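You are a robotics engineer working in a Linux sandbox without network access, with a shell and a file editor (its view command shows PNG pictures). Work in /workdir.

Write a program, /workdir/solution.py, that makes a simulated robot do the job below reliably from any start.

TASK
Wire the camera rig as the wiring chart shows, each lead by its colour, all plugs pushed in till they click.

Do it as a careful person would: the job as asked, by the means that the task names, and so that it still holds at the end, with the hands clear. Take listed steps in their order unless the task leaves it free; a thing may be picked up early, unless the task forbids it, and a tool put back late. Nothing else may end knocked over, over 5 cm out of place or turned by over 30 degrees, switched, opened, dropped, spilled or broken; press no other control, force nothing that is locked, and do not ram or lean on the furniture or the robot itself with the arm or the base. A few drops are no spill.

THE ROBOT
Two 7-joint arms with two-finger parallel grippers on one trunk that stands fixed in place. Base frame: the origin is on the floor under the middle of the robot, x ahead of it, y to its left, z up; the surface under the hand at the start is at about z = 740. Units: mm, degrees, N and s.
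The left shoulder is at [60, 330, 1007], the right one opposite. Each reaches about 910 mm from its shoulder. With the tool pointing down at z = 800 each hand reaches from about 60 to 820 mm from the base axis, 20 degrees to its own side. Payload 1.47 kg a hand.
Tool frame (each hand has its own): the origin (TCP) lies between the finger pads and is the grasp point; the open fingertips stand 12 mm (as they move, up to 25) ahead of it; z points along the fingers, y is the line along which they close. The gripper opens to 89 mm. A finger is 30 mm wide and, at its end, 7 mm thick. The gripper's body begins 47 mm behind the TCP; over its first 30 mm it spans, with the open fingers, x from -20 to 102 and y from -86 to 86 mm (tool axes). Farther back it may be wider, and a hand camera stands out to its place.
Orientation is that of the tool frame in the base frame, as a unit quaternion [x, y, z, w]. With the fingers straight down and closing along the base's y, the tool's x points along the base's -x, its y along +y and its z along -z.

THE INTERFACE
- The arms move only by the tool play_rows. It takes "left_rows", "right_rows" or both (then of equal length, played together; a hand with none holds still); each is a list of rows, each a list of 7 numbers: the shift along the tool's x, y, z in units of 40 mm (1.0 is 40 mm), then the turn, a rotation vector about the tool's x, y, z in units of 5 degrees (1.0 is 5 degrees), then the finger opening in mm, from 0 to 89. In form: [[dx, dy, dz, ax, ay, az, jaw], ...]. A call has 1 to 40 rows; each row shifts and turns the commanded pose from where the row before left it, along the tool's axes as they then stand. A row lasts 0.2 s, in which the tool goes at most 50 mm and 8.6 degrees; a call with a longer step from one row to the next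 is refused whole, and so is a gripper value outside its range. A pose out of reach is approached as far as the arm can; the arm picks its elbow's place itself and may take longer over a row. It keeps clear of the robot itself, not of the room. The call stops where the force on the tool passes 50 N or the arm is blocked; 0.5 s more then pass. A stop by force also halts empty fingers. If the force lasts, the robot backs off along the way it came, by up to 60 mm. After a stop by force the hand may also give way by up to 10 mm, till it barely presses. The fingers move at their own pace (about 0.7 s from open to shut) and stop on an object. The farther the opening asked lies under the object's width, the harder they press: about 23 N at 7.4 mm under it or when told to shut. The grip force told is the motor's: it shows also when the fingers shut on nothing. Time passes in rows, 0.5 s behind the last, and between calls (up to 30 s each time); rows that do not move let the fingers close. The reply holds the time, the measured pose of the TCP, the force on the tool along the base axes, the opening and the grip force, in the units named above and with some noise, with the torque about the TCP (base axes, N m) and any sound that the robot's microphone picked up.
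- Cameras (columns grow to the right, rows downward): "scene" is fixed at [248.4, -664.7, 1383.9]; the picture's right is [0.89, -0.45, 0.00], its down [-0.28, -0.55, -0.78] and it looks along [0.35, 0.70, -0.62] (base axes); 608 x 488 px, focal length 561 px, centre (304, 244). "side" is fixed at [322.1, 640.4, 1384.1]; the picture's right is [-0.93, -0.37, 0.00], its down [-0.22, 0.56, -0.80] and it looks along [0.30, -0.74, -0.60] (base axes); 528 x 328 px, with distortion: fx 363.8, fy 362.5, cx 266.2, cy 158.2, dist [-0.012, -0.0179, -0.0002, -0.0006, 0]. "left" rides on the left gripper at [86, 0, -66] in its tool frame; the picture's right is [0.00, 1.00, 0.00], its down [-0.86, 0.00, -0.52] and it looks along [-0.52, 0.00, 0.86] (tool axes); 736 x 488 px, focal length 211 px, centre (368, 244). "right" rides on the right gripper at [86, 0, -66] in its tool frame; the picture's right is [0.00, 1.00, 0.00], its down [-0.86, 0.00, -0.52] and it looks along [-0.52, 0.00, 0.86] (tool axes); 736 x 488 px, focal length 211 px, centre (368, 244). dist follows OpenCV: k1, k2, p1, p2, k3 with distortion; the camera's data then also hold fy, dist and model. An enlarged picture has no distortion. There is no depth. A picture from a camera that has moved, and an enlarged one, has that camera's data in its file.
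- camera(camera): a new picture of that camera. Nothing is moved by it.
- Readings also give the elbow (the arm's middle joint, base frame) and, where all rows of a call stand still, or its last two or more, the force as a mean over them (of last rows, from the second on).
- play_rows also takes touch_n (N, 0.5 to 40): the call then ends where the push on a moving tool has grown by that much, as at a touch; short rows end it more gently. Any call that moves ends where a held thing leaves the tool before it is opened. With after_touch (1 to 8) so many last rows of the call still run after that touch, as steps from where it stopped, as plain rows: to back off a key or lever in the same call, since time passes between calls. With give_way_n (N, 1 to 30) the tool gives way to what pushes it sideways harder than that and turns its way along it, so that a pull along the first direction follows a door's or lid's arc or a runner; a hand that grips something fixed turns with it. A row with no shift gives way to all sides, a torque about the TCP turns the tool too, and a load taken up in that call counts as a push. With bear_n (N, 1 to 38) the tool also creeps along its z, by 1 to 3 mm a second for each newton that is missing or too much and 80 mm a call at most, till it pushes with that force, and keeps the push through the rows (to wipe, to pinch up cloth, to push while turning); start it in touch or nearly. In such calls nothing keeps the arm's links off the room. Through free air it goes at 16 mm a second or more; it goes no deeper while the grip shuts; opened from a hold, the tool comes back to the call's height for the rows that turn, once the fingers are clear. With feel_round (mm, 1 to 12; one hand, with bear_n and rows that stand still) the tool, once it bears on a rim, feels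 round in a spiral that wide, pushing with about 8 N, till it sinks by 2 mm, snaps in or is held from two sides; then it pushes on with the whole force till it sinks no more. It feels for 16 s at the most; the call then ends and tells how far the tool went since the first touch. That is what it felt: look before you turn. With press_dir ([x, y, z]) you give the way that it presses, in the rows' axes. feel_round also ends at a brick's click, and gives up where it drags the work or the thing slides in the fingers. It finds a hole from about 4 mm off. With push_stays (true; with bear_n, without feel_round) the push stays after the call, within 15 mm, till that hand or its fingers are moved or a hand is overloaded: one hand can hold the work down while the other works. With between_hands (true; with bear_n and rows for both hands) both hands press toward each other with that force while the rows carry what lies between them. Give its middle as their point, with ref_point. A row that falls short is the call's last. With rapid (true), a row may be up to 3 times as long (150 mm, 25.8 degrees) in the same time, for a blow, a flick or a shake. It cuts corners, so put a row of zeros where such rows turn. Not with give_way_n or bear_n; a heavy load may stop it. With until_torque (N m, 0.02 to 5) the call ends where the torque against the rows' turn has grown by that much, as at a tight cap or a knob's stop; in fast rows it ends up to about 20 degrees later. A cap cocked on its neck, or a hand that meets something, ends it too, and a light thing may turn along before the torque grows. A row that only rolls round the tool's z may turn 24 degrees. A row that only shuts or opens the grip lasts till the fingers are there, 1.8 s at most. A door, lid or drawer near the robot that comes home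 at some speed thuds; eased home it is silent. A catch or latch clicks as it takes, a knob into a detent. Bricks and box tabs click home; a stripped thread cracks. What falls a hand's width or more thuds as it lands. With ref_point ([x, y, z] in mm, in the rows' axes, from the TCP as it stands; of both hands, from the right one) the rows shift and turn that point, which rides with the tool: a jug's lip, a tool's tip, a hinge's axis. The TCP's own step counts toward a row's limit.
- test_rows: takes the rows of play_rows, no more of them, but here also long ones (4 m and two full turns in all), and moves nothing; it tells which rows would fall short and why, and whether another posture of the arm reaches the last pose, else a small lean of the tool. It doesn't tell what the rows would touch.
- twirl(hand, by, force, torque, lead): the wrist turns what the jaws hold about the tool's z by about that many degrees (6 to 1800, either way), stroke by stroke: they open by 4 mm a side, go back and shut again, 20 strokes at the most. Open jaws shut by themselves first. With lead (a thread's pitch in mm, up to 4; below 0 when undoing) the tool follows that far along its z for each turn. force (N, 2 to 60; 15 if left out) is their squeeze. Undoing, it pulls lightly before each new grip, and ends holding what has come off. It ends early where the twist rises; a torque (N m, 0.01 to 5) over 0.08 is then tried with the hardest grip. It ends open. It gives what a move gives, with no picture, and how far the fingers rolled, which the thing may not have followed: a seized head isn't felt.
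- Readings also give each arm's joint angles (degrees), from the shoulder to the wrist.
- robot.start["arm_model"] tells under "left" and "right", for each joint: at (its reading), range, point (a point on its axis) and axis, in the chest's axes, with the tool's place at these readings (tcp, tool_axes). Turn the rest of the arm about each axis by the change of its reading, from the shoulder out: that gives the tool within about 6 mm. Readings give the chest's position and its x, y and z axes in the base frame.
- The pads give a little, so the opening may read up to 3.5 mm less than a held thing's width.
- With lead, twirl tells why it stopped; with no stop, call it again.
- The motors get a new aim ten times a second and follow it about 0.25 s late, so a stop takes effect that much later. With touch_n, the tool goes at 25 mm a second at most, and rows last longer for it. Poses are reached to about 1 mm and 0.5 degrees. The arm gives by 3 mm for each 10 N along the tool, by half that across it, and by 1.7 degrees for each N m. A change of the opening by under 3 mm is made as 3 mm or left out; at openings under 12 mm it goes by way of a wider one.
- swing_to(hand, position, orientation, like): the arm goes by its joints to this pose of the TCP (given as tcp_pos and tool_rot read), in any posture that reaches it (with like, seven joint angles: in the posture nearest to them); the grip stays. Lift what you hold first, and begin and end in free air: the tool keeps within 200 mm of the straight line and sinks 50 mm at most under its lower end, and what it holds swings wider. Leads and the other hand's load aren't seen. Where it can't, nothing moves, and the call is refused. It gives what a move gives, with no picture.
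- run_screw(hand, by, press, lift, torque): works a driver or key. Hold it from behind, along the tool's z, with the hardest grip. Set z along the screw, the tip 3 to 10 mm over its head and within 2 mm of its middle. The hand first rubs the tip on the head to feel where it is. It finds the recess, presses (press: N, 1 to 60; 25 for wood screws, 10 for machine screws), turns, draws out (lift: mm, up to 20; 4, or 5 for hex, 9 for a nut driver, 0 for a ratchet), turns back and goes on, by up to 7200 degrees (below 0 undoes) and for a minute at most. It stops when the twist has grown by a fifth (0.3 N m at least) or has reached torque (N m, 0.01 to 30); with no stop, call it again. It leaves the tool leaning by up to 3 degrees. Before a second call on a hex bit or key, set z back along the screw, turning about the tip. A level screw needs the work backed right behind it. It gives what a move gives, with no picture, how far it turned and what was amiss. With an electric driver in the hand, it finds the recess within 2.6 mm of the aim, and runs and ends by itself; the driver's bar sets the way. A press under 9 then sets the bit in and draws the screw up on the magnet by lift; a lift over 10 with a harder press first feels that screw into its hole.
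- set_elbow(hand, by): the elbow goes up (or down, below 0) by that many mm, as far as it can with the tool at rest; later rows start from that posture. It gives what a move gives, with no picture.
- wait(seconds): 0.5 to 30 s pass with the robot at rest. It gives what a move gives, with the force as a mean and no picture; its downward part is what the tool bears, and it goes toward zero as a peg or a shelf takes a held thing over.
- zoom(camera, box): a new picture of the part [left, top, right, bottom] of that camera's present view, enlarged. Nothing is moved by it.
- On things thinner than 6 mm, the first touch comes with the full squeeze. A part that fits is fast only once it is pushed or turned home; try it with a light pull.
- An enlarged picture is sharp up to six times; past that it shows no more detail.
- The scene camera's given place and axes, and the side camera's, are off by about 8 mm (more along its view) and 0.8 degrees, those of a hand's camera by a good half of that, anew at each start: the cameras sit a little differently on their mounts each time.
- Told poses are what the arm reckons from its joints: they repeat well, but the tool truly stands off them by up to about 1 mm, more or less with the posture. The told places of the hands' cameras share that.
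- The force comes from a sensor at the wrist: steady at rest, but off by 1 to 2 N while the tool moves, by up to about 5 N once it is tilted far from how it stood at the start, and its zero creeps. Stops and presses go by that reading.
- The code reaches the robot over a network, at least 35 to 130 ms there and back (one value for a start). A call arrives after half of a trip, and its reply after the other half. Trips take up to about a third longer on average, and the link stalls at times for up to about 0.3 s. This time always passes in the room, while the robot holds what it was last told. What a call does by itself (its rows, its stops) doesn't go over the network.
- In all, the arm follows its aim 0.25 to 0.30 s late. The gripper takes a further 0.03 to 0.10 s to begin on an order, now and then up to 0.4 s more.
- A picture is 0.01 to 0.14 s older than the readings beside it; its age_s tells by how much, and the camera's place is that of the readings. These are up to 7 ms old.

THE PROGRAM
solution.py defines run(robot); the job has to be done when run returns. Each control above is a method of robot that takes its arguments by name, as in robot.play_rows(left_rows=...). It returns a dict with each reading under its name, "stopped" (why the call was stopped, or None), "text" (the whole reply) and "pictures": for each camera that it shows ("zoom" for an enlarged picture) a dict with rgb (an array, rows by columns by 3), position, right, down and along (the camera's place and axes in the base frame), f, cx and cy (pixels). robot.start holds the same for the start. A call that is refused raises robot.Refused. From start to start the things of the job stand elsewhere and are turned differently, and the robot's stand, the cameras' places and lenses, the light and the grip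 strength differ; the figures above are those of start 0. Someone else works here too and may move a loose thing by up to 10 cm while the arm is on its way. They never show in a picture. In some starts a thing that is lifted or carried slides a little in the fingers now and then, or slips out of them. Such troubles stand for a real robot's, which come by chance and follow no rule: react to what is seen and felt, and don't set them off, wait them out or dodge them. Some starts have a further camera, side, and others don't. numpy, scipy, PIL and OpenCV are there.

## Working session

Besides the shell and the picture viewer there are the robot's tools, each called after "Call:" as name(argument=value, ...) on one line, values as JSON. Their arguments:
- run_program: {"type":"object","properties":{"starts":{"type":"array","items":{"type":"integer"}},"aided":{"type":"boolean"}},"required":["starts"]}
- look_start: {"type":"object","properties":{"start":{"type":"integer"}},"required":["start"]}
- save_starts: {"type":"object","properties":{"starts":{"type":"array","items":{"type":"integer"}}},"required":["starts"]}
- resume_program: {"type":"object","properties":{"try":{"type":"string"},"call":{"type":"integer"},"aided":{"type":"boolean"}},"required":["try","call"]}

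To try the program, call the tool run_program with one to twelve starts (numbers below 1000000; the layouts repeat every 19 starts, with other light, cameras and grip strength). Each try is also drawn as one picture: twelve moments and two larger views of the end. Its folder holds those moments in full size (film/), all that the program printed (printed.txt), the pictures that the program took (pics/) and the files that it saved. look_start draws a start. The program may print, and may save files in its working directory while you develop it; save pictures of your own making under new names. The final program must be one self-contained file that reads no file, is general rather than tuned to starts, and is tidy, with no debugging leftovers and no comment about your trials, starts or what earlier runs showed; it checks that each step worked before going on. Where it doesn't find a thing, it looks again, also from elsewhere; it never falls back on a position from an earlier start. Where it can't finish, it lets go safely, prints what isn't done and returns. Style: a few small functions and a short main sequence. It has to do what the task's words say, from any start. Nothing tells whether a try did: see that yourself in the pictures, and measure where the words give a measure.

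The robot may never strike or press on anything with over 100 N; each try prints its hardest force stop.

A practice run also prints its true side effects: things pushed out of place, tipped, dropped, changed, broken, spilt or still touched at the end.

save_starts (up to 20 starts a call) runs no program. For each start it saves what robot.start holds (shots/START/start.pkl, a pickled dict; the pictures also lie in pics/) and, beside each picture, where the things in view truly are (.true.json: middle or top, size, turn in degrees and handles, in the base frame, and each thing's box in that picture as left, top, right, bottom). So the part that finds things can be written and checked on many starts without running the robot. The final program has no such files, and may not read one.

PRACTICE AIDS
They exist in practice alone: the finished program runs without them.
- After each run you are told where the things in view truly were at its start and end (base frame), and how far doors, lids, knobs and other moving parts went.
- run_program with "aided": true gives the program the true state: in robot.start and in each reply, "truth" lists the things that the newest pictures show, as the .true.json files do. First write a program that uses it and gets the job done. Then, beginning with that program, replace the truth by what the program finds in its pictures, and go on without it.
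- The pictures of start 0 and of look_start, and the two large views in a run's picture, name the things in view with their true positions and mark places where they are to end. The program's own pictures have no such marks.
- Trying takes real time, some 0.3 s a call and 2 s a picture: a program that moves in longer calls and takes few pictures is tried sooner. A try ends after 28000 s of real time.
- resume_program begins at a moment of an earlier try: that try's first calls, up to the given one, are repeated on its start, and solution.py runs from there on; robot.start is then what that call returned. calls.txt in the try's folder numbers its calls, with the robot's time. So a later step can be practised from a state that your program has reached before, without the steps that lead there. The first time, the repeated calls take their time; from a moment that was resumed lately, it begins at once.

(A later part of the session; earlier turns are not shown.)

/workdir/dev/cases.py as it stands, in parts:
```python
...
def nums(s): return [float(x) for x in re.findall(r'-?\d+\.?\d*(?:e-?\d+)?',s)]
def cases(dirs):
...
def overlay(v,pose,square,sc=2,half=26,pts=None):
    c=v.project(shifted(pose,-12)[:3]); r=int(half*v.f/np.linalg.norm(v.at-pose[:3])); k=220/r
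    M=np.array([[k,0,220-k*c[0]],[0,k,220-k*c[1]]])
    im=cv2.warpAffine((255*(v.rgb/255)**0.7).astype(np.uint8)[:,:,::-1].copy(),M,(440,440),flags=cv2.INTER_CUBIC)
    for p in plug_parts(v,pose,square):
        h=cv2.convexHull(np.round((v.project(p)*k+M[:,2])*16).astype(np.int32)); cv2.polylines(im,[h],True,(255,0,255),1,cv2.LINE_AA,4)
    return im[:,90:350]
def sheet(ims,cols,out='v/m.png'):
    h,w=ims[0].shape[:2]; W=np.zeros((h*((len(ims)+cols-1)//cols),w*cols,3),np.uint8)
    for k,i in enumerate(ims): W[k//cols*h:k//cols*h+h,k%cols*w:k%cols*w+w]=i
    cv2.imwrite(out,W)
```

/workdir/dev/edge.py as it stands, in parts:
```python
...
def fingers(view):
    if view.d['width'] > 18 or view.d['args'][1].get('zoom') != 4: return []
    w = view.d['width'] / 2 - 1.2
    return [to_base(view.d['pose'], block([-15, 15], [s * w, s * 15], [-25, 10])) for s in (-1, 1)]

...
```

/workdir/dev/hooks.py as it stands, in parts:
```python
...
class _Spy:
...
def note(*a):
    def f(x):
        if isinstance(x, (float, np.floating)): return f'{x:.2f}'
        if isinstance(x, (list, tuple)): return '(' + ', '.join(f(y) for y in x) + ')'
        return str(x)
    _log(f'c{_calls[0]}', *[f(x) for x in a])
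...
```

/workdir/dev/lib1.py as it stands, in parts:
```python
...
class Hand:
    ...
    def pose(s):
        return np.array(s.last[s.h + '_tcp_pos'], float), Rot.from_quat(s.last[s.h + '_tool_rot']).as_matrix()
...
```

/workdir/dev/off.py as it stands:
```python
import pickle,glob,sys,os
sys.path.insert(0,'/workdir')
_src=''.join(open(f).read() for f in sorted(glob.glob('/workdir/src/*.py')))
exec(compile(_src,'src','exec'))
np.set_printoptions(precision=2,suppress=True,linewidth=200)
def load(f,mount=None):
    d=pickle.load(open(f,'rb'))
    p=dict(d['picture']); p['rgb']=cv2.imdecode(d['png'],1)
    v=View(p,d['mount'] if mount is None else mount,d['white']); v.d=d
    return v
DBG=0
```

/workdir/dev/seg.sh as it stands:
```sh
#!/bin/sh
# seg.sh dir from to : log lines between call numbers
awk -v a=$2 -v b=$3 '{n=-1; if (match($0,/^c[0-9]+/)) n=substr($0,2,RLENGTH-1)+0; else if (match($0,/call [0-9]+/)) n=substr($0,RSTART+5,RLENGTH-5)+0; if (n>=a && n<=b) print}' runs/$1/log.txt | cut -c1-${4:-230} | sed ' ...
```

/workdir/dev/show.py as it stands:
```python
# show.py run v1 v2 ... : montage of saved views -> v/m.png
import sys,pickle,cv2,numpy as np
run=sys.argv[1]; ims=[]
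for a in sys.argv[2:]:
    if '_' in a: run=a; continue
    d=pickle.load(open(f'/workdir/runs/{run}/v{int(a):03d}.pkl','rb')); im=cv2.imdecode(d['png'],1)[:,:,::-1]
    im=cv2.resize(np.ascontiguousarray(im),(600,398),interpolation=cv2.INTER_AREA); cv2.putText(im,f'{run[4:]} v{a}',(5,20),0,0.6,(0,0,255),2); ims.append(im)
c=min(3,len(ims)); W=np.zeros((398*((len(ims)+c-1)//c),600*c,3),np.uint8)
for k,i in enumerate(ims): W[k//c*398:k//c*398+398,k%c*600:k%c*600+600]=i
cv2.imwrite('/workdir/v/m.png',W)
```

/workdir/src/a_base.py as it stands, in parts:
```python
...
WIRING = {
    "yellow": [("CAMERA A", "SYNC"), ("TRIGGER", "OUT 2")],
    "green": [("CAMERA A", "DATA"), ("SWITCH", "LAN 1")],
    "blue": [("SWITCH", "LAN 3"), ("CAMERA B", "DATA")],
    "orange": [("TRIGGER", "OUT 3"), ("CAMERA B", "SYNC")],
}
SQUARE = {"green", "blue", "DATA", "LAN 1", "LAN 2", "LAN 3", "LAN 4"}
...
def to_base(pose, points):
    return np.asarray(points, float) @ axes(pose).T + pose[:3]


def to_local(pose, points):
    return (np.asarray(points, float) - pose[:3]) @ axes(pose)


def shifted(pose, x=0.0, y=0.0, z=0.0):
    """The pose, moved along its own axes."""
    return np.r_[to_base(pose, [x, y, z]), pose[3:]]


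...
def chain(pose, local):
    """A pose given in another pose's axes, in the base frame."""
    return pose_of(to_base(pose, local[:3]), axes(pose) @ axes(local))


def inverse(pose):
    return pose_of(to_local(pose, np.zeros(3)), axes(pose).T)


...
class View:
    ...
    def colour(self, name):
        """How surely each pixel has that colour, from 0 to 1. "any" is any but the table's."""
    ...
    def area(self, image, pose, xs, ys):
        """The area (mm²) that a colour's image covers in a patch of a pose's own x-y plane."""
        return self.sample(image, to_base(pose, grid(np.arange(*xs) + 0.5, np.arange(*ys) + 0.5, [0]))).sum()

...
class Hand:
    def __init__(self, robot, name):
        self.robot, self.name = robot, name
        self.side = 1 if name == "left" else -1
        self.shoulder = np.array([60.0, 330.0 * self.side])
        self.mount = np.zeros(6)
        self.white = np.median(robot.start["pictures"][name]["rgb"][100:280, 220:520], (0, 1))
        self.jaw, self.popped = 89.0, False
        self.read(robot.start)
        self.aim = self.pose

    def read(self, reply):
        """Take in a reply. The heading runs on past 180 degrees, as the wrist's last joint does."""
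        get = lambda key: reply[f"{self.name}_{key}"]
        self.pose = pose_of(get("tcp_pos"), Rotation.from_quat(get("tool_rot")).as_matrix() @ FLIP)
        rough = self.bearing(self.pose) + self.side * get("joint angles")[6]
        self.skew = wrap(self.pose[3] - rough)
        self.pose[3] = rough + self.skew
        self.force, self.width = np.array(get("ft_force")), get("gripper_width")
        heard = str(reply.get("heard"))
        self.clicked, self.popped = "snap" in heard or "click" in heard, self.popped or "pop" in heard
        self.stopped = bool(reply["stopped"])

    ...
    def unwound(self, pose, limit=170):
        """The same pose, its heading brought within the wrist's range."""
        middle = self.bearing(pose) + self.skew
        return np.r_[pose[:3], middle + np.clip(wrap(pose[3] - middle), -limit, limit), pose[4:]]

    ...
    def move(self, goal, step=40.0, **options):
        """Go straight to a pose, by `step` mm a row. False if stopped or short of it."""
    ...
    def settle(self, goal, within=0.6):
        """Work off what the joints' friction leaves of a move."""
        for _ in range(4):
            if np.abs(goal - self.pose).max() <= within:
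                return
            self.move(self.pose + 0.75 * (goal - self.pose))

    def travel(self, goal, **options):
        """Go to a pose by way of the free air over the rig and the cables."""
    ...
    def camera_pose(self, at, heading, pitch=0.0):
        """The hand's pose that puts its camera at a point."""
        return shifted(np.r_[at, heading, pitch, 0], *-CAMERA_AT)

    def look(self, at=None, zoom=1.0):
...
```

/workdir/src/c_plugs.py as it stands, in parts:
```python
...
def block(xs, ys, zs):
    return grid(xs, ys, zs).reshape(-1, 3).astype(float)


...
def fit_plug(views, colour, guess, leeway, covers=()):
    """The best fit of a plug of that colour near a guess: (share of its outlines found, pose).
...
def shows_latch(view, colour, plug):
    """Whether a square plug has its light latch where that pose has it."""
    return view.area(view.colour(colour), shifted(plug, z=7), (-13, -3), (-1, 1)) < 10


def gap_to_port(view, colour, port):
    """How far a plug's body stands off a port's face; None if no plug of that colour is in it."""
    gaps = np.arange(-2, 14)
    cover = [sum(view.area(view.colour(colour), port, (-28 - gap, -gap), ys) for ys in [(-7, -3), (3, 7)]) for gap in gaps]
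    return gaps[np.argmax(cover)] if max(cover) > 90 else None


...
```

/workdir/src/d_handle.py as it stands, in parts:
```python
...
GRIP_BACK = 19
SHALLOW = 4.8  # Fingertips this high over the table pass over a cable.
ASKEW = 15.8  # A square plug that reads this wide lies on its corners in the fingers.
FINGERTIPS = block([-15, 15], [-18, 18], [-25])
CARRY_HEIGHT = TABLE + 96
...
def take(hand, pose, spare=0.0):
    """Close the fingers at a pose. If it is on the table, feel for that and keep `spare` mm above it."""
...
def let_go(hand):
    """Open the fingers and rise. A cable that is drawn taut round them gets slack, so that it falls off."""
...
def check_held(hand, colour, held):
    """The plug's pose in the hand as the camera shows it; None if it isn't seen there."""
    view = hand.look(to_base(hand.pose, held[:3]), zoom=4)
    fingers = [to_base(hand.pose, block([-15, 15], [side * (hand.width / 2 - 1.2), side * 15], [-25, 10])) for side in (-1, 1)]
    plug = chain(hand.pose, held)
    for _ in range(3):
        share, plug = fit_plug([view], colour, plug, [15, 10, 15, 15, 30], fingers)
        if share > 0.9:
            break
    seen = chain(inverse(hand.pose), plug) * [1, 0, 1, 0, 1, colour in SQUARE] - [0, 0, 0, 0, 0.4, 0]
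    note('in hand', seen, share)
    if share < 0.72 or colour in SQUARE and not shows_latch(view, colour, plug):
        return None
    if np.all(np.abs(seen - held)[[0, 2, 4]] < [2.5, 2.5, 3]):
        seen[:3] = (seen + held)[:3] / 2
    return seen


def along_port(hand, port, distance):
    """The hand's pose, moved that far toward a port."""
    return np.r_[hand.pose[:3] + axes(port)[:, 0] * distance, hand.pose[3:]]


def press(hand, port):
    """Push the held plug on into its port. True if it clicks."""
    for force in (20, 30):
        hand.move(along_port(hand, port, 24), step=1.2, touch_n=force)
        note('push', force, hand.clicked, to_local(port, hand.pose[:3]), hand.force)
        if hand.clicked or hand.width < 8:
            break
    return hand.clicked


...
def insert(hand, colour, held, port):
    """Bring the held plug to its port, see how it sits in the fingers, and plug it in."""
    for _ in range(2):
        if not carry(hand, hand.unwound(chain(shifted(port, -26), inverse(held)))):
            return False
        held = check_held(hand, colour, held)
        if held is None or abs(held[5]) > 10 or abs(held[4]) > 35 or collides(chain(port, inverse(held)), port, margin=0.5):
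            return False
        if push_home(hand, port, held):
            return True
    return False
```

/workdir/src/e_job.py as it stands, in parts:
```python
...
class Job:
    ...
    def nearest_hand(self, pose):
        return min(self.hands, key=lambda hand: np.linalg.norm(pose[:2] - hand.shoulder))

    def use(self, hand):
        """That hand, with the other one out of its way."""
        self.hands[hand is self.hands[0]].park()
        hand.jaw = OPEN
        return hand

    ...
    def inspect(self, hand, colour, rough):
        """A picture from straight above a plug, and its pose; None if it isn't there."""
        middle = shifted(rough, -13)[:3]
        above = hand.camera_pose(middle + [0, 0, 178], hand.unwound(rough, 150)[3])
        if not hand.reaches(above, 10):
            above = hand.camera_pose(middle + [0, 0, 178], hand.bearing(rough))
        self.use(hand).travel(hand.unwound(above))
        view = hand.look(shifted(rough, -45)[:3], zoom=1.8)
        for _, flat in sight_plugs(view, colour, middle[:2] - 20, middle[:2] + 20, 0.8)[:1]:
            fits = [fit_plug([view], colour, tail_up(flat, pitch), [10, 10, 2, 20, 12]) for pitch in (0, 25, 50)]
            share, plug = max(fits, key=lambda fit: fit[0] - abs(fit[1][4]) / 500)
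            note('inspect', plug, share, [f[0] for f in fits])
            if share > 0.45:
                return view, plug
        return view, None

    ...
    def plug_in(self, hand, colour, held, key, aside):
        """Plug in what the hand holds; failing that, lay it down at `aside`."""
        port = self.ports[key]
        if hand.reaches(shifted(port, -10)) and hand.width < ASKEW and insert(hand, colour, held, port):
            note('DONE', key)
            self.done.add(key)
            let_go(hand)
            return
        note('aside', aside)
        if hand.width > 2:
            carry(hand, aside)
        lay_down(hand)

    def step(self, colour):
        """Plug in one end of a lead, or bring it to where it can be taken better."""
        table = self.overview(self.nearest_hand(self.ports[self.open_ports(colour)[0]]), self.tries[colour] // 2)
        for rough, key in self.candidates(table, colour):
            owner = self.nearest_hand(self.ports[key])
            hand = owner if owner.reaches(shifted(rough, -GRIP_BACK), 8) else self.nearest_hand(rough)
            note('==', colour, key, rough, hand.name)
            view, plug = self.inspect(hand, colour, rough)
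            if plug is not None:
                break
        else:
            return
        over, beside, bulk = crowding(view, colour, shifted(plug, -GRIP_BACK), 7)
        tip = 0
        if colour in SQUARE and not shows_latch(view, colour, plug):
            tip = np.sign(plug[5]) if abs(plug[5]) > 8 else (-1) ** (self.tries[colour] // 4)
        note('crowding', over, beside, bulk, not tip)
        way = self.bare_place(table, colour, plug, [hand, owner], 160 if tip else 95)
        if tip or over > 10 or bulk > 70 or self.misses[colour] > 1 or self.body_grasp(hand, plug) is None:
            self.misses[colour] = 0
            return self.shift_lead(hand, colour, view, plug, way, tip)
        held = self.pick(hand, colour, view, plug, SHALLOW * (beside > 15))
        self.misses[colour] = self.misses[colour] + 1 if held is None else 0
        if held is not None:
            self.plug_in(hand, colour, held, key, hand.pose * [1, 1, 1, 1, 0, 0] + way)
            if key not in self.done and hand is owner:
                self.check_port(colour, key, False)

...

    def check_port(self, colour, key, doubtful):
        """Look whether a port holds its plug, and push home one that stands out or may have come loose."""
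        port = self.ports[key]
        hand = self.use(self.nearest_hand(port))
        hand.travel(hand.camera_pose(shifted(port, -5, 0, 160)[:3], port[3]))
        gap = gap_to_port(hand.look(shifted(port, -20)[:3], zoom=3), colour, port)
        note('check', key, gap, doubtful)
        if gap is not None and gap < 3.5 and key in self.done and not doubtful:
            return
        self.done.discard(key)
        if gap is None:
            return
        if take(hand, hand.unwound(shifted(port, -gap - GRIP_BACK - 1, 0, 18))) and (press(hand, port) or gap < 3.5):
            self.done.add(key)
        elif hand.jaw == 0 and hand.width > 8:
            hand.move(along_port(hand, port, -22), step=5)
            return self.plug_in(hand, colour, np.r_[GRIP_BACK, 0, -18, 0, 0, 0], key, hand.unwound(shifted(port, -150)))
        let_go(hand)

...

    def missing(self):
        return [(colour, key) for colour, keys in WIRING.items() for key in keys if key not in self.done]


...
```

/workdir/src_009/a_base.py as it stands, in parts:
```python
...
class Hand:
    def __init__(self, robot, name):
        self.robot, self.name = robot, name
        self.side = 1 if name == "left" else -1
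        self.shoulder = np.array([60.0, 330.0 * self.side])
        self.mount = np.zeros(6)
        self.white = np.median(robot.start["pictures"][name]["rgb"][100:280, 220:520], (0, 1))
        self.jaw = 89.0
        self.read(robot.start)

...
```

```bash
cd /workdir; dev/seg.sh 012_start24 258 290 200; sed -n 262,284p runs/012_start24/calls.txt | cut -c1-200; python dev/show.py 012_start24 37 38 39 40 41 42
```

```text
 [v040] left call 261 
c261 overview orange ((1.22, [657.5 -92.1 746.3 -60. 0. 0. ]), (1.11, [ 621.5 -117.6 746.3 -60. 0. 0. ]))
c261 == orange (TRIGGER, OUT 3) [657.5 -92.1 746.3 -60. 0. 0. ] right
 [v041] right call 266 orange plug [650.0, -80.0, 746.0] hd -56.0 tilt 90 local [ 85.8 0.1 -110.6]
c266 inspect [656.2 -90.4 746.9 -55.6 -0.6 -0. ] 0.70 (0.70, 0.66, 0.55)
c266 crowding 31.66 119.18 2.32 True
c266 pull free ((2, 212), (3, 56), (4, 57), (5, 56), (6, 64), (7, 72), (8, 80), (9, 72), (10, 80), (11, 88), (12, 96), (13, 104), (14, 112)) 5 [623.2 -41.1 766.8 -58. -8. 0. ] 0.00 [-83.7 -34.2 
c271 touch -0.14 [0.7 0.2 0. ]
c273 grip -0.15 [ 0.9 0.5 -0.6] 3.90
 call 281 t=479.2 right [329.3, -450.0, 999.7] F=[0.7, 0.3, -0.8] heard=pop, pop stop=
 [v042] left call 284 
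c284 overview orange ((1.04, [ 569.8 -127.7 746.3 -70. 0. 0. ]), (0.93, [ 626. -114.6 746.3 -60. 0. 0. ]), (0.74, [538.9 -11.3 746.3 -80. 0. 0. ]))
c284 == orange (TRIGGER, OUT 3) [ 626. -114.6 746.3 -60. 0. 0. ] left
 [v043] left call 288 green plug [589.0, -92.0, 754.0] hd 48.0 tilt 89 local [ 61.6 -19.9 -103.6]
c288 inspect [ 624. -110.5 746.9 -55.8 2.1 0. ] 0.69 (0.69, 0.65, 0.52)
c288 crowding 0.00 67.27 41.78 True
c288 pull free ((1, 44), (2, 210), (3, 479), (4, 460), (5, 313), (6, 48), (7, 56), (8, 85), (9, 93), (10, 156), (11, 364), (12, 403), (13, 677)) 1 [ 615.8 -106.4 768.2 -55.8 0. 12. ] 0.00 [-11
262 440.7 s play_rows
263 444.9 s play_rows
264 446.6 s play_rows
265 447.4 s play_rows
266 447.4 s zoom
267 449.3 s play_rows
268 450.1 s play_rows
269 451.1 s play_rows
270 452.7 s play_rows
271 455.7 s play_rows
272 456.5 s play_rows
273 457.9 s play_rows
274 460.4 s play_rows
275 464.7 s play_rows
276 468.7 s play_rows
277 470.1 s play_rows
278 471.5 s play_rows
279 473.7 s play_rows
280 475.9 s play_rows
281 479.2 s play_rows
282 482.4 s play_rows
283 483.2 s play_rows
284 483.2 s zoom
```

View /workdir/v/m.png

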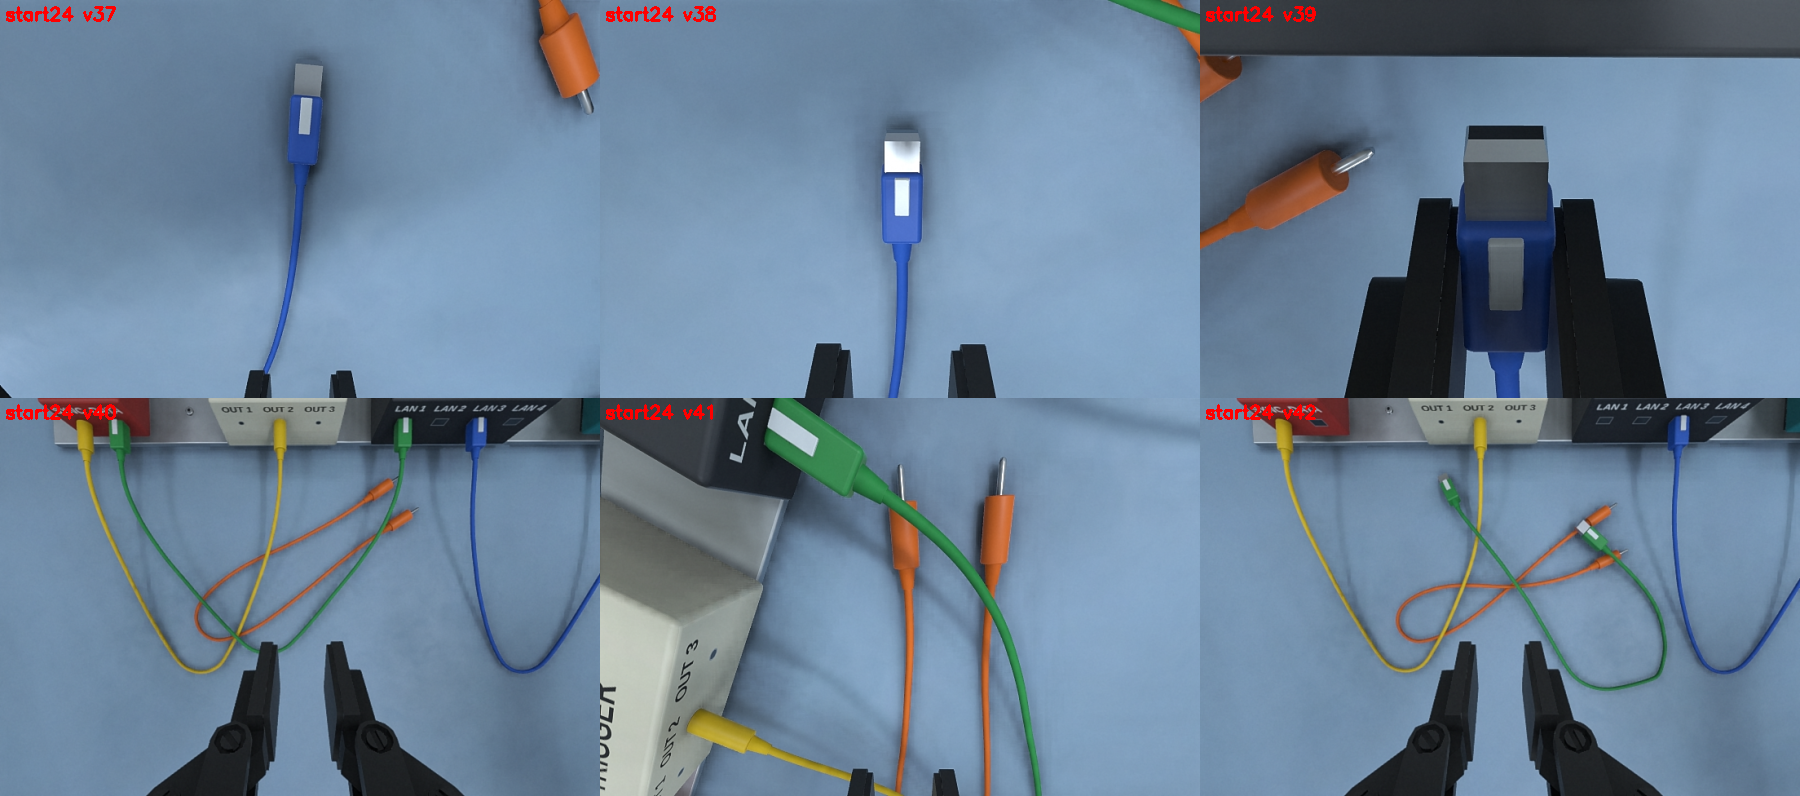

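```bash
cd /workdir; diff src_010/d_handle.py src/d_handle.py | grep '^<'; grep -h "in hand" runs/010_*/log.txt runs/012_*/log.txt | python3 -c "
import sys,re
for l in sys.stdin:
    n=[float(x) for x in re.findall(r'-?\d+\.?\d*(?:e-?\d+)?',l.split('in hand')[1])]
    if abs(n[5])>4 or n[6]<0.85: print(l.strip())
"
```

```text
<     return np.vstack(fingers + [block(np.linspace(-20, 102, 16), np.linspace(-52, 52, 9), [47, 55, 62])])
< def grasp_pose(spot, rig, seated):
<     """The least tilted pose of the hand that takes a spot of a lead deeply and clear of the rig, or None."""
<     tilts = itertools.product(range(0, -25, -4), range(-33, 34, 3))
<     for pitch, roll in sorted(tilts, key=lambda tilt: abs(tilt[1]) + 0.6 * abs(tilt[0])):
<             if over_table(hand.pose) < 1.5:
<         rise = 0.5 - 5 * abs(np.sin(np.radians(pose[5])))
<         hand.move(shifted(hand.pose, z=max(rise, spare - over_table(hand.pose)) if spare else rise))
<     hand.move(shifted(hand.pose, z=20), step=8)
<     hand.move(shifted(hand.pose, z=max(TRAVEL_HEIGHT - hand.pose[2], 0)))
<         if not hand.move(pose, touch_n=9) or hand.width < width - 4:
<     if share < 0.72:
<         if held is None or abs(held[5]) > 22 or collides(chain(port, inverse(held)), port, margin=0.5):
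c130 in hand [ 18.2   0.  -25.6   0.    2.8  18. ] 0.95
c162 in hand [ 26.6  -0.  -28.8  -0.    7.5  -5.6] 0.99
c133 in hand [ 17.9   0.  -23.5   0.    0.6  10.7] 0.96
c143 in hand [ 17.7   0.  -25.    0.    3.4   7.6] 0.96
c133 in hand [ 18.4   0.  -27.4   0.    7.2  15.9] 0.97
c160 in hand [ 18.4  -0.  -27.9   0.    7.8  12.6] 0.96
c79 in hand [ 23.4  -0.  -18.3   0.   -4.8   0. ] 0.67
c226 in hand [ 17.8  -0.  -22.9   0.    0.    4.4] 0.96
c373 in hand [ 31.9  -0.    1.5   0.  -21.5  -0. ] 0.74
c404 in hand [ 26.5  -0.  -10.8   0.   -8.9  -0. ] 0.67
c78 in hand [ 20.1  -0.  -24.3  -0.    7.   -0. ] 0.83
c173 in hand [ 31.5   0.   -0.1   0.  -22.9  -0. ] 0.69
c237 in hand [ 19.7   0.  -23.9  -0.    0.8   5.9] 0.95
c413 in hand [ 25.3   0.  -39.6  -0.   41.2  -0. ] 0.00
c343 in hand [ 18.9  -0.   -4.6  -0.  -27.4   0. ] 0.76
c69 in hand [ 32.2  -0.   -0.6  -0.  -18.2   0. ] 0.75
c100 in hand [ 21.2  -0.   -4.5  -0.  -23.3   0. ] 0.69
c142 in hand [ 17.1   0.  -23.8   0.    0.7  14.6] 0.96
c416 in hand [ 28.2  -0.   -2.7  -0.  -18.2   0. ] 0.72
c589 in hand [ 17.9  -0.  -24.6  -0.    1.4  -0.5] 0.75
c600 in hand [ 17.6  -0.  -24.    0.   -0.4  -1. ] 0.75
c660 in hand [  4.9  -0.  -33.2   0.   -0.5   3.9] 0.61
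c130 in hand [ 18.    0.  -22.5   0.   -0.3   4.9] 0.96
c102 in hand [  8.3  -0.  -18.6  -0.  -28.4   0. ] 0.69
c170 in hand [ 19.1  -0.  -24.5   0.    0.4   5. ] 0.95
```

```bash
cd /workdir; cat > dev/t_h2.py <<'E'
exec(open('dev/off.py').read()); exec(open('dev/cases.py').read())
ims=[]
for d in sorted(sum([glob.glob(a) for a in sys.argv[1:]],[])):
    L=open(d+'/log.txt').read().split('\n')
    for i,l in enumerate(L):
        m=re.match(r'  \[v(\d+)\]',l)
        if m: f=f'{d}/v{m[1]}.pkl'; vl=l
        if ' == ' in l: c=l.split()[2]
        if re.match(r'c\d+ held',l): held=np.array(nums(l.split('held')[1]))
        if ' in hand ' in l:
            n=nums(l.split('in hand')[1])
            if n[6]<0.85:
                v=load(f); print(f[5:],c,held,np.array(n),v.d['width'],vl.split('local')[-1][:25]); ims.append(overlay(v,chain(v.d['pose'],np.array(n[:6])),c in SQUARE,half=36))
sheet(ims[:21],7,'v/m2.png')
E
python dev/t_h2.py 'runs/010_*' 'runs/012_*'
```

```text
010_start3/v020.pkl yellow [ 19.5   0.  -24.4   0.    3.8   0. ] [ 23.4   -0.   -18.3    0.    -4.8    0.     0.67] 12.8  [  4.5  -0.2 -23.2]
010_start3/v070.pkl orange [ 18.8  -0.  -18.6   0.   -0.2   0. ] [ 31.9   -0.     1.5    0.   -21.5   -0.     0.74] 12.8  [  3.9   0.5 -19. ]
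010_start3/v075.pkl orange [ 18.6  -0.  -23.4   0.    8.2   0. ] [ 26.5   -0.   -10.8    0.    -8.9   -0.     0.67] 12.8  [  4.5  -0.4 -20.7]
010_start4/v020.pkl yellow [ 18.7  -0.  -27.6  -0.    7.9   0. ] [ 20.1   -0.   -24.3   -0.     7.    -0.     0.83] 12.8  [  5.6  -0.4 -26. ]
010_start4/v030.pkl yellow [ 18.8   0.  -23.3   0.    0.1   0. ] [ 31.5    0.    -0.1    0.   -22.9   -0.     0.69] 12.8  [  3.1  -0.4 -22.5]
010_start4/v060.pkl orange [ 20.4   0.  -26.3   0.   21.9   0. ] [ 25.3   0.  -39.6  -0.   41.2  -0.    0. ] 0.0   [v060] left call 413 
010_start5/v051.pkl orange [ 19.2   0.  -16.7  -0.   -6.9   0. ] [ 18.9   -0.    -4.6   -0.   -27.4    0.     0.76] 12.7  [  3.7  -0.2 -17.8]
010_start6/v017.pkl yellow [ 19.2  -0.  -24.5   0.    0.3   0. ] [ 32.2   -0.    -0.6   -0.   -18.2    0.     0.75] 13.0  [  3.9   0.  -22. ]
010_start6/v022.pkl yellow [ 18.9  -0.  -18.    0.  -10.7   0. ] [ 21.2   -0.    -4.5   -0.   -23.3    0.     0.69] 13.0  [  3.6  -0.1 -19. ]
010_start8/v063.pkl orange [ 19.   -0.  -18.5   0.   -0.3   0. ] [ 28.2   -0.    -2.7   -0.   -18.2    0.     0.72] 12.8  [  4.1  -1.3 -18.7]
010_start8/v090.pkl green [ 19.2  -0.  -23.3   0.   -0.3  -0. ] [ 17.9   -0.   -24.6   -0.     1.4   -0.5    0.75] 14.4  [  6.5  -0.9 -22.8]
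010_start8/v091.pkl green [ 19.2  -0.  -23.3   0.   -0.3  -0. ] [ 17.6   -0.   -24.     0.    -0.4   -1.     0.75] 14.4  [  6.9  -0.3 -22.8]
010_start8/v099.pkl green [ 18.8   0.  -23.7   0.   -0.3  -0. ] [  4.9   -0.   -33.2    0.    -0.5    3.9    0.61] 13.6  [  6.6  -0.8 -22.7]
012_start18/v021.pkl yellow [ 19.1  -0.  -23.9   0.    0.2  -0. ] [  8.3   -0.   -18.6   -0.   -28.4    0.     0.69] 12.7  [-12.1   1.  -22.6]
```

View /workdir/v/m2.png

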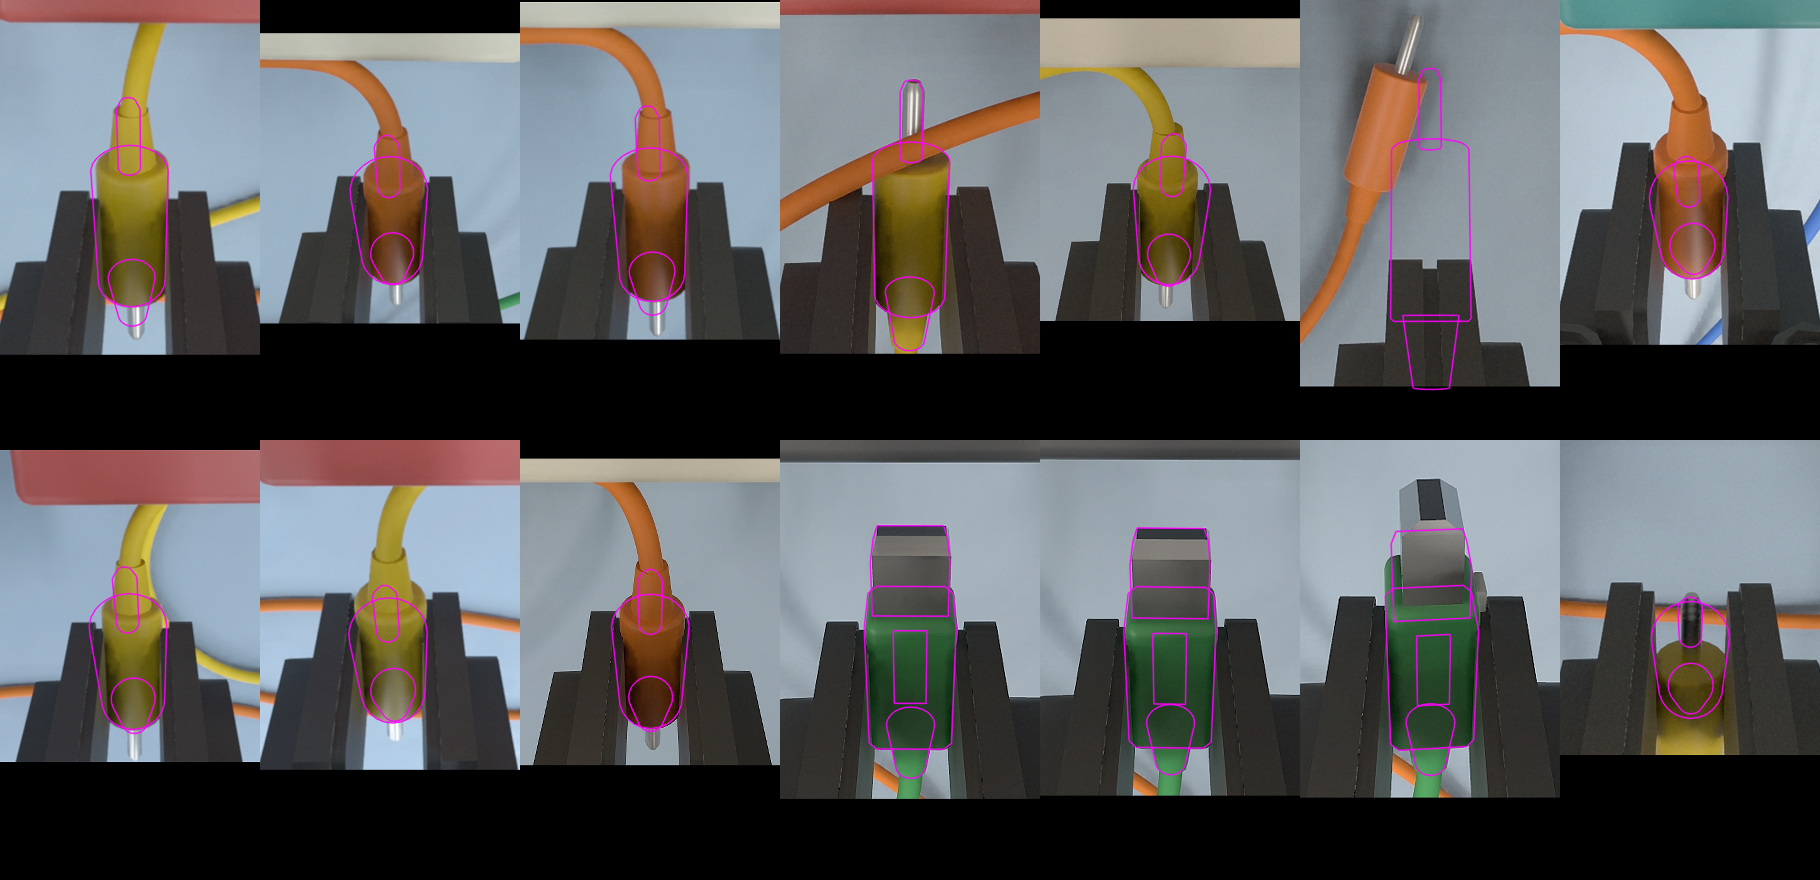

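```bash
cd /workdir; cp -r src src_012; cp src_010/a_base.py src/a_base.py; python - <<'E'
import re
def sub(f,a,b):
    s=open(f).read(); assert s.count(a)==1,(f,a,s.count(a)); open(f,'w').write(s.replace(a,b))
A,C,D,E='src/a_base.py','src/c_plugs.py','src/d_handle.py','src/e_job.py'
sub(A,"self.jaw, self.popped = 89.0, False","self.jaw = 89.0")
sub(A,'''        heard = str(reply.get("heard"))
        self.clicked, self.popped = "snap" in heard or "click" in heard, self.popped or "pop" in heard
''','''        self.clicked = any(sound in str(reply.get("heard")) for sound in ("snap", "click"))
''')
sub(C,'''    return view.area(view.colour(colour), shifted(plug, z=7), (-13, -3), (-1, 1)) < 10
''','''    return view.area(1 - view.colour(colour), shifted(plug, z=7), (-14, -2), (-2, 2)) > 10
''')
sub(C,'''def gap_to_port(view, colour, port):
    """How far a plug's body stands off a port's face; None if no plug of that colour is in it."""
    gaps = np.arange(-2, 14)
    cover = [sum(view.area(view.colour(colour), port, (-28 - gap, -gap), ys) for ys in [(-7, -3), (3, 7)]) for gap in gaps]
    return gaps[np.argmax(cover)] if max(cover) > 90 else None
''','''def sight_in_port(view, colour, port):
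    """The pose, in a port's axes, of the plug of that colour that sticks in it; None if there is none."""
    device = to_base(port, block([0.5, 40], [-30, 30], [-20, 29]))
    guesses = [shifted(port, -gap) for gap in (0, 5, 10)]
    fits = [fit_plug([view], colour, guess, [10, 10, 0.3, 20, 0.5], [device]) for guess in guesses]
    share, plug = max(fits, key=lambda fit: fit[0])
    return chain(inverse(port), plug) if share > 0.55 else None
''')
sub(D,"ASKEW = 15.8  # A square plug that reads this wide lies on its corners in the fingers.\n","")
sub(D,"share < 0.72 or colour","share < 0.78 or colour")
sub(D,"abs(held[5]) > 10 or","abs(held[5]) > 24 or")
sub(D,'''        hand.move(along_port(hand, port, 24), step=1.2, touch_n=force)
        note('push', force, hand.clicked, to_local(port, hand.pose[:3]), hand.force)
        if hand.clicked or hand.width < 8:
            break
    return hand.clicked
''','''        goal = along_port(hand, port, 24)
        hand.move(goal, step=1.2, touch_n=force)
        note('push', force, hand.clicked, to_local(port, hand.pose[:3]), hand.force)
        clicked = hand.clicked
        if not hand.stopped:  # The arm has given way; take its aim back to where it stands.
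            hand.move(2 * hand.pose - goal)
        if clicked or hand.width < 8:
            break
    return clicked
''')
sub(E," and hand.width < ASKEW and insert"," and insert")
sub(E,"if share > 0.45:\n                return view, plug","if share > max((0.66 if colour in SQUARE else 0.6) - 0.05 * self.tries[colour], 0.45):\n                return view, plug")
sub(E,"self.check_port(colour, key, False)","self.check_port(colour, key)")
s=open(E).read()
i=s.index("    def check_port(self"); j=s.index("    def missing(self)")
s=s[:i]+'''    def check_port(self, colour, key):
        """Look whether a port holds its plug. One that stands out or askew is pushed home, or else plugged in anew."""
        port = self.ports[key]
        hand = self.use(self.nearest_hand(port))
        for attempt in range(3):
            hand.travel(hand.camera_pose(shifted(port, -5, 0, 160)[:3], port[3]))
            plug = sight_in_port(hand.look(shifted(port, -20)[:3], zoom=3), colour, port)
            note('check', key, plug)
            home = plug is not None and plug[0] > -2 and abs(plug[3]) < 4.5
            if home and (key in self.done or attempt):
                return self.done.add(key)
            self.done.discard(key)
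            if plug is None or attempt == 2:
                return
            if take(hand, hand.unwound(shifted(port, plug[0] - GRIP_BACK, plug[1] - plug[3] / 3, 19))) and hand.width > 11:
                hand.settle(np.r_[to_base(port, to_local(port, hand.pose[:3]) * [1, 0, 1]), hand.pose[3:]])
                if not press(hand, port) and attempt:
                    hand.move(along_port(hand, port, -24), step=5)
                    self.plug_in(hand, colour, np.r_[GRIP_BACK, 0, -19, 0, 0, 0], key, hand.unwound(shifted(port, -150)))
            let_go(hand)

    def check_ports(self):
        leads = {key: colour for colour, keys in WIRING.items() for key in keys}
        for key in sorted(self.ports, key=lambda key: self.ports[key][1]):
            self.check_port(leads[key], key)

'''+s[j:]
open(E,'w').write(s)
E
cat > dev/t_chk.py <<'E'
exec(open('dev/off.py').read()); exec(open('dev/cases.py').read())
cv2.setNumThreads(1)
ims=[];R=[]
leads = {key: colour for colour, keys in WIRING.items() for key in keys}
for d in sorted(sum([glob.glob(a) for a in sys.argv[1:]],[])):
    for l in open(d+'/log.txt'):
        m=re.match(r'  \[v(\d+)\]',l)
        if m: f=f'{d}/v{m[1]}.pkl'
        m=re.match(r'c\d+ check \((.*?), (.*?)\) (\S+)',l)
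        if m:
            key=(m[1],m[2]); c=leads[key]; v=load(f)
            at=v.d['args'][0][0]; hd=v.d['pose'][3]
            port=shifted(np.r_[at,hd,0,0],20)
            L=sight_in_port(v,c,port)
            if (L is None)!=(m[3]=='None') or L is not None and (L[0]<-1.5 or abs(L[3])>4 or abs(L[1])>2.5 or L[0]>2.5):
                print(f[5:],key,m[3],L); ims.append(overlay(v,port if L is None else chain(port,L),c in SQUARE,half=40))
sheet(ims[:21],7,'v/m2.png')
E
time python dev/t_chk.py 'runs/012_*' 'runs/010_*' 'runs/009_*'
```

```text
010_start0/v051.pkl ('SWITCH', 'LAN 1') 0 [-0.39  1.3   0.02 -4.98 -0.22 -0.07]
012_start13/v063.pkl ('SWITCH', 'LAN 1') 3 [-2.73  0.27  0.01 -7.16 -0.28  0.59]
012_start22/v170.pkl ('TRIGGER', 'OUT 2') 5 [-0.02  2.24 -0.02  5.51 -0.02 -0.  ]
012_start25/v062.pkl ('SWITCH', 'LAN 1') 4 [-3.77  1.27  0.   -6.73 -0.28 -0.03]
012_start27/v158.pkl ('TRIGGER', 'OUT 3') 6 [-1.14  5.43 -0.01 15.47 -0.02 -0.  ]
real	2m25.738s
user	2m24.673s
sys	0m1.147s
```

```bash
cd /workdir; python - <<'E'
def sub(f,a,b):
    s=open(f).read(); assert s.count(a)==1,(f,a,s.count(a)); open(f,'w').write(s.replace(a,b))
E='src/e_job.py'
sub(E,"plug[1] - plug[3] / 3, 19))","-plug[3] / 5, 19))")
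sub(E,"                hand.settle(np.r_[to_base(port, to_local(port, hand.pose[:3]) * [1, 0, 1]), hand.pose[3:]])\n","")
E
python dev/brief.py 'runs/010_*' | sed -E 's/SHORT[0-9]+/S/g; s/(S )+/S+ /g; s/chk:[^ ]+! (p )*//g' | cut -c1-420;  python dev/brief.py 'runs/012_*' | sed -E 's/SHORT[0-9]+/S/g; s/(S )+/S+ /g; s/chk:[^ ]+! (p )*//g' | cut -c1-330; ls shots; python - <<'E'
import json,glob
f=sorted(glob.glob('/workdir/shots/0/pics/*scene*.true.json'))[0]; t=json.load(open(f)); print(f); print(str(t)[:1200])
E
```

```text
start0 |y49 OK |y81 OK |g110 p S+ OK S+ |g143 OK |b173 pull |b194 OK |b225 OK |o255 OK |o285 OK
start1 |y49 OK |y81 OK |g112 p p OK |g154 OK |b184 aside chk:None |b215 OK |b245 pull |b265 OK |o296 OK |o327 OK
start2 |y49 OK |y83 OK |g113 ? ? ? ? p p ? ? p OK |g172 pull |g192 OK |b223 OK |b252 pull |b273 OK |o303 pull |o323 pull |o343 pull |o363 OK |o395 OK
start3 S+ |y59 aside chk:None |y91 OK |y121 unseen |y125 unseen |y129 unseen |y136 unseen |y140 unseen |y144 unseen |y151 |y162 unseen |y166 unseen |y170 unseen |y174 |y181 unseen |y185 unseen |y192 unseen |y196 unseen |y200 unseen |g207 OK |g237 OK |b272 pull |b292 OK |b322 OK |o354 aside chk:None |o385 aside chk:None |o416 OK |o446 OK chk:None |y501 pull |y522 pull |y542 ? OK
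start4 S+ |y59 ? ? ? p p aside chk:None |y111 ? ? ? OK |y153 aside chk:None |y185 OK |g217 ? p OK |g250 ? OK |b282 pull |b302 OK |b333 OK |o363 pull |o383 STOP407:the held thing left the tool; p aside chk:None |o422 pull |o442 OK |o474 OK
start5 |y49 OK |y79 ? OK |g113 OK |g145 OK |b176 OK |b207 pull |b225 pull HEARD:pop, thud |b245 OK |o274 pull |o294 OK |o324 aside chk:None |o355 OK |g486 pull |g506 OK
start6 |y49 aside chk:None |y81 aside chk:None |y112 OK |y142 STOP159:the force on the tool passed i |y165 SNAG aside S+ chk:None |y194 ? ? OK |g228 ? OK |g262 S+ |g286 OK |b321 OK |b355 OK |o385 OK |o416 pull |o437 OK chk:2 chk:-2
start7 |y49 ? OK |y84 ? OK |g120 p OK |g155 aside |g182 OK |b214 OK |b243 OK |o273 pull |o296 OK |o327 OK
start8 S+ |y59 aside chk:None |y90 ? OK |y125 OK |g154 |g177 |g200 pull |g222 |g245 |g269 pull |g292 |g313 |b335 OK |b365 OK |o396 aside chk:None |o428 OK |o463 OK chk:None chk:None |g518 pull |g538 OK |g570 NOLATCH p p p p aside chk:None |g619 NOLATCH |g641 NOLATCH aside chk:None |g672 OK
start9 |y49 OK |y80 OK |g110 OK |g141 OK |b171 OK |b202 OK |o233 aside chk:None |o264 OK |o297 OK
start10 |y49 OK |y78 OK |g108 OK |g140 OK |b172 OK |b201 pull |b221 OK |o254 pull |o275 OK |o305 OK
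start11 |y49 OK |y80 OK |g110 OK |g142 OK |b172 pull |b194 OK |b225 OK |o257 OK |o287 |o308 |o330 pull |o351 OK
start12 |y49 OK |y78 OK |g108 OK |g143 OK |b174 OK |b206 pull |b227 OK |o258 pull |o279 OK |o311 pull |o334 OK
start13 |y49 OK |y81 OK |g110 OK |g142 OK |b172 OK |b201 pull |b222 OK |o252 pull |o273 ? p p aside chk:None |o321 ? OK |o357 pull SNAG EASE |o380 pull |o401 OK chk:3
start14 S+ |y59 ? OK |y95 OK |g124 OK |g153 OK |b183 OK |b213 OK |o243 OK |o276 OK
start15 S+ |y59 S+ |y73 S+ |y87 S+ pull S+ |y97 S+ |y110 S+ |y123 S+ pull S+ |y134 S+ |y148 S+ |g162 S+ pull S+ |g173 S+ pull S+ |g184 S+ pull S+ |g194 pull |g215 S+ pull S+ |g224 S+ pull S+ |g233 S+ pull S+ |g242 S+ pull S+ |b252 S+ OK S+ |b284 S+ OK S+ |o315 S+ |o327 OK |o357 OK chk:-2 chk:-2 chk:None chk:None chk:None chk:Non
start16 |y49 OK |y78 |y82 OK |g114 aside chk:None |g144 pull |g166 |g191 unseen |g196 NOLATCH pull S+ |g219 S+ |g239 S+ |g259 S+ unseen |g263 S+ pull S+ |g277 S+ |b289 S+ |b307 S+ |b325 S+ pull S+ |b339 S+ |b357 S+ |b375 S+ pull S+ |b389 S+ |b407 S+ |o426 S+ |o442 S+ |o458 S+ pull S+ |o471 S+ |o487 S+ |o503 S+ pull S+ |o516 S+ |
start17 |y49 OK |y79 OK |g108 OK |g144 pull |g163 pull |g184 OK |b214 OK |b244 OK |o275 OK |o307 OK
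start18 |y49 ? OK |y81 aside chk:None |y115 OK |g150 p OK EASE |g183 OK |b213 pull |b236 OK |b269 OK |o299 OK |o331 OK chk:-2
start22 S+ |y59 S+ |y76 S+ p OK EASE |y113 OK |g144 S+ |g158 S+ |g173 S+ pull S+ |g186 S+ |g202 S+ |g215 S+ pull S+ |g225 S+ |g240 S+ |b257 OK |b289 OK S+ |o320 S+ pull S+ |o331 S+ pull S+ |o342 S+ pull S+ |o353 S+ pull S+ |o364 S+ pull S+ |o375 S+ pull S+ |o386 S+ pull S+ |o397 S+ pull S+ chk:None S+ chk:None S+ chk:None S+ chk
start23 S+ |y59 S+ |y73 S+ |y87 S+ pull S+ |y98 S+ |y112 S+ |y126 S+ pull S+ |y137 S+ |y151 S+ |g165 S+ |g179 S+ |g193 S+ pull S+ |g204 S+ |g218 S+ |g232 S+ pull S+ |g243 S+ |g257 S+ |b272 S+ OK S+ |b303 S+ OK S+ |o334 S+ |o348 S+ |o362 S+ pull S+ |o374 S+ |o388 S+ |o402 S+ pull S+ |o413 S+ |o427 S+ chk:None S+ chk:None S+ chk:N
start24 |y49 OK |y80 OK |g110 OK |g141 S+ OK |b177 OK |b209 pull |b230 OK |o261 pull HEARD:pop, pop |o284 pull |o306 OK |o339 pull |o360 OK EASE EASE |g491 OK |g521 OK
start25 |y49 OK |y80 OK |g109 OK |g140 SNAG aside SNAG chk:None |g170 SNAG aside SNAG EASE chk:None |g202 OK |b233 OK |b262 OK |o292 OK |o326 aside chk:None |o359 OK chk:4 p p HEARD:pop OK
start27 S+ |y59 S+ |y73 S+ |y88 S+ pull S+ |y100 S+ |y115 S+ |y130 pull S+ |y142 S+ |y156 S+ |g170 S+ aside S+ |g197 S+ |g211 S+ |g225 S+ pull S+ |g236 S+ |g250 S+ |g264 S+ pull S+ |g275 S+ |b290 S+ OK S+ |b324 S+ OK S+ |o362 S+ |o365 S+ OK S+ |o396 S+ pull S+ |o408 S+ pull S+ |o421 pull |o440 OK chk:None chk:None chk:None chk:N
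0
1
10
11
12
13
14
15
16
17
18
2
3
4
5
6
7
8
9
/workdir/shots/0/pics/000_scene.true.json
{'time_s': 0.0, 'things': [{'name': 'yellow lead', 'centre': [428.0, 110.0, 743.0], 'corners': [[337.0, 181.0, 742.0], [496.0, -18.0, 746.0], [525.0, 22.0, 746.0], [369.0, 210.0, 742.0]], 'top_z': 746.0, 'box': [144, 237, 275, 293]}, {'name': 'yellow plug', 'centre': [510.0, -38.0, 746.0], 'size': [13.0, 13.0, 52.0], 'yaw': -145.0, 'tilt': 90, 'foot_top_z': [740.0, 753.0], 'box': [268, 290, 296, 303]}, {'name': 'yellow plug', 'centre': [537.0, 1.0, 746.0], 'size': [13.0, 13.0, 52.0], 'yaw': -151.0, 'tilt': 90, 'foot_top_z': [740.0, 753.0], 'box': [274, 271, 300, 284]}, {'name': 'green lead', 'centre': [606.0, -342.0, 744.0], 'corners': [[561.0, -451.0, 743.0], [598.0, -459.0, 742.0], [660.0, -215.0, 746.0], [617.0, -204.0, 746.0]], 'top_z': 747.0, 'box': [393, 340, 505, 488]}, {'name': 'green plug', 'centre': [622.0, -181.0, 746.0], 'size': [14.0, 13.0, 51.0], 'yaw': -13.0, 'tilt': 90, 'foot_top_z': [740.0, 753.0], 'box': [380, 320, 397, 346]}, {'name': 'green plug', 'centre': [665.0, -192.0, 746.0], 'size': [14.0, 13.0, 51.0], 'yaw': -13.0, 'tilt': 90, 'foot_top_z': [740.0, 753.0], 'box': [407, 316, 425, 341]}, {'name': 'orange lead', 'centre': [429.0, 230.0, 744.0], 'corners': [[
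```

```bash
cd /workdir; cat > dev/order.py <<'E'
exec(open('dev/off.py').read())
import json
P={"yellow":(293,90),"green":(257,-37),"blue":(-114,-303),"orange":(50,-267)}
def loop(a,b):
    t=np.linspace(0,1,40); span=abs(a-b); depth=np.sqrt(max(560**2-span**2,0))/2
    return np.c_[690-depth*np.sin(np.pi*t)**0.9,(a+b)/2+(a-b)/2*(0.5*np.cos(np.pi*t)+0.5*(1-2*t))]
tot=np.zeros(3)
for s in range(19):
    T={}
    for f in glob.glob(f'shots/{s}/pics/*.true.json'):
        for t in json.load(open(f))['things']: T[(t['name'],tuple(t['centre']))]=t
    ys=[k[1][1] for k in T if 'OUT 2' in k[0]]
    off=None
    for k in T:
        if 'rail' in k[0] or 'rig' in k[0].split(): off=k[1][1]
    if s==0: print(sorted(set(k[0] for k in T)))
    sw=[k[1][1] for k in T if 'switch' in k[0].lower() and 'port' not in k[0]]
    off=round((sw[0]+95)/50)*50 if sw else 0
    plugs={c:np.array([k[1][:2] for k in T if k[0]==c+' plug']) for c in P}
    C={(a,b):sum(np.linalg.norm(loop(P[a][0]+off,P[a][1]+off)-p,axis=1).min()<28 for p in plugs[b]) for a in P for b in P if a!=b}
    cost=lambda o:sum(C[a,b] for i,a in enumerate(o) for b in o[i+1:])
    best=min(itertools.permutations(P),key=cost)
    print(s,off,[len(plugs[c]) for c in P],'fixed',cost(list(P)),{a[0]+b[0]:int(v) for (a,b),v in C.items() if v},'best',cost(best),''.join(c[0] for c in best)); tot+=[cost(list(P)),cost(best),0]
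print(tot)
E
python dev/order.py
```

```text
['blue lead', 'blue plug', 'green lead', 'green plug', 'orange lead', 'orange plug', 'yellow lead', 'yellow plug']
0 0 [2, 2, 2, 2] fixed 2 {'yo': 1, 'gy': 1, 'go': 1, 'oy': 2, 'ob': 2} best 1 ybog
1 0 [2, 2, 2, 2] fixed 2 {'gy': 1, 'go': 2, 'oy': 2, 'ob': 1} best 0 ybog
2 0 [2, 2, 2, 2] fixed 1 {'go': 1, 'ob': 1} best 0 ybog
3 0 [2, 2, 2, 2] fixed 3 {'yo': 2, 'gb': 1, 'ob': 1} best 0 bgoy
4 0 [2, 2, 2, 2] fixed 1 {'yo': 1, 'og': 1} best 0 gboy
5 0 [2, 2, 2, 2] fixed 1 {'bo': 1, 'oy': 2, 'og': 1, 'ob': 1} best 1 ygbo
6 0 [2, 2, 2, 2] fixed 1 {'yo': 1, 'gy': 2} best 0 boyg
7 0 [2, 2, 2, 2] fixed 1 {'go': 1} best 0 ybog
8 0 [2, 2, 2, 2] fixed 1 {'go': 1, 'bg': 1} best 0 yogb
9 0 [2, 2, 2, 2] fixed 0 {'ob': 1} best 0 ygbo
10 0 [2, 2, 2, 2] fixed 2 {'go': 2, 'ob': 1} best 0 ybog
11 0 [2, 2, 2, 2] fixed 1 {'go': 1, 'ob': 1} best 0 ybog
12 0 [2, 2, 2, 2] fixed 2 {'go': 2, 'ob': 1} best 0 ybog
13 0 [2, 2, 2, 2] fixed 2 {'go': 2, 'ob': 1} best 0 ybog
14 0 [2, 2, 2, 2] fixed 2 {'yo': 1, 'go': 1, 'ob': 1} best 0 boyg
15 0 [2, 2, 2, 2] fixed 4 {'yo': 2, 'gb': 2, 'ob': 1} best 0 bgoy
16 0 [2, 2, 2, 2] fixed 1 {'go': 1, 'ob': 2} best 0 ybog
17 0 [2, 2, 2, 2] fixed 1 {'yo': 1, 'bg': 2, 'ob': 1} best 0 gboy
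18 0 [2, 2, 2, 2] fixed 2 {'go': 2} best 0 ybog
[30.  2.  0.]
```

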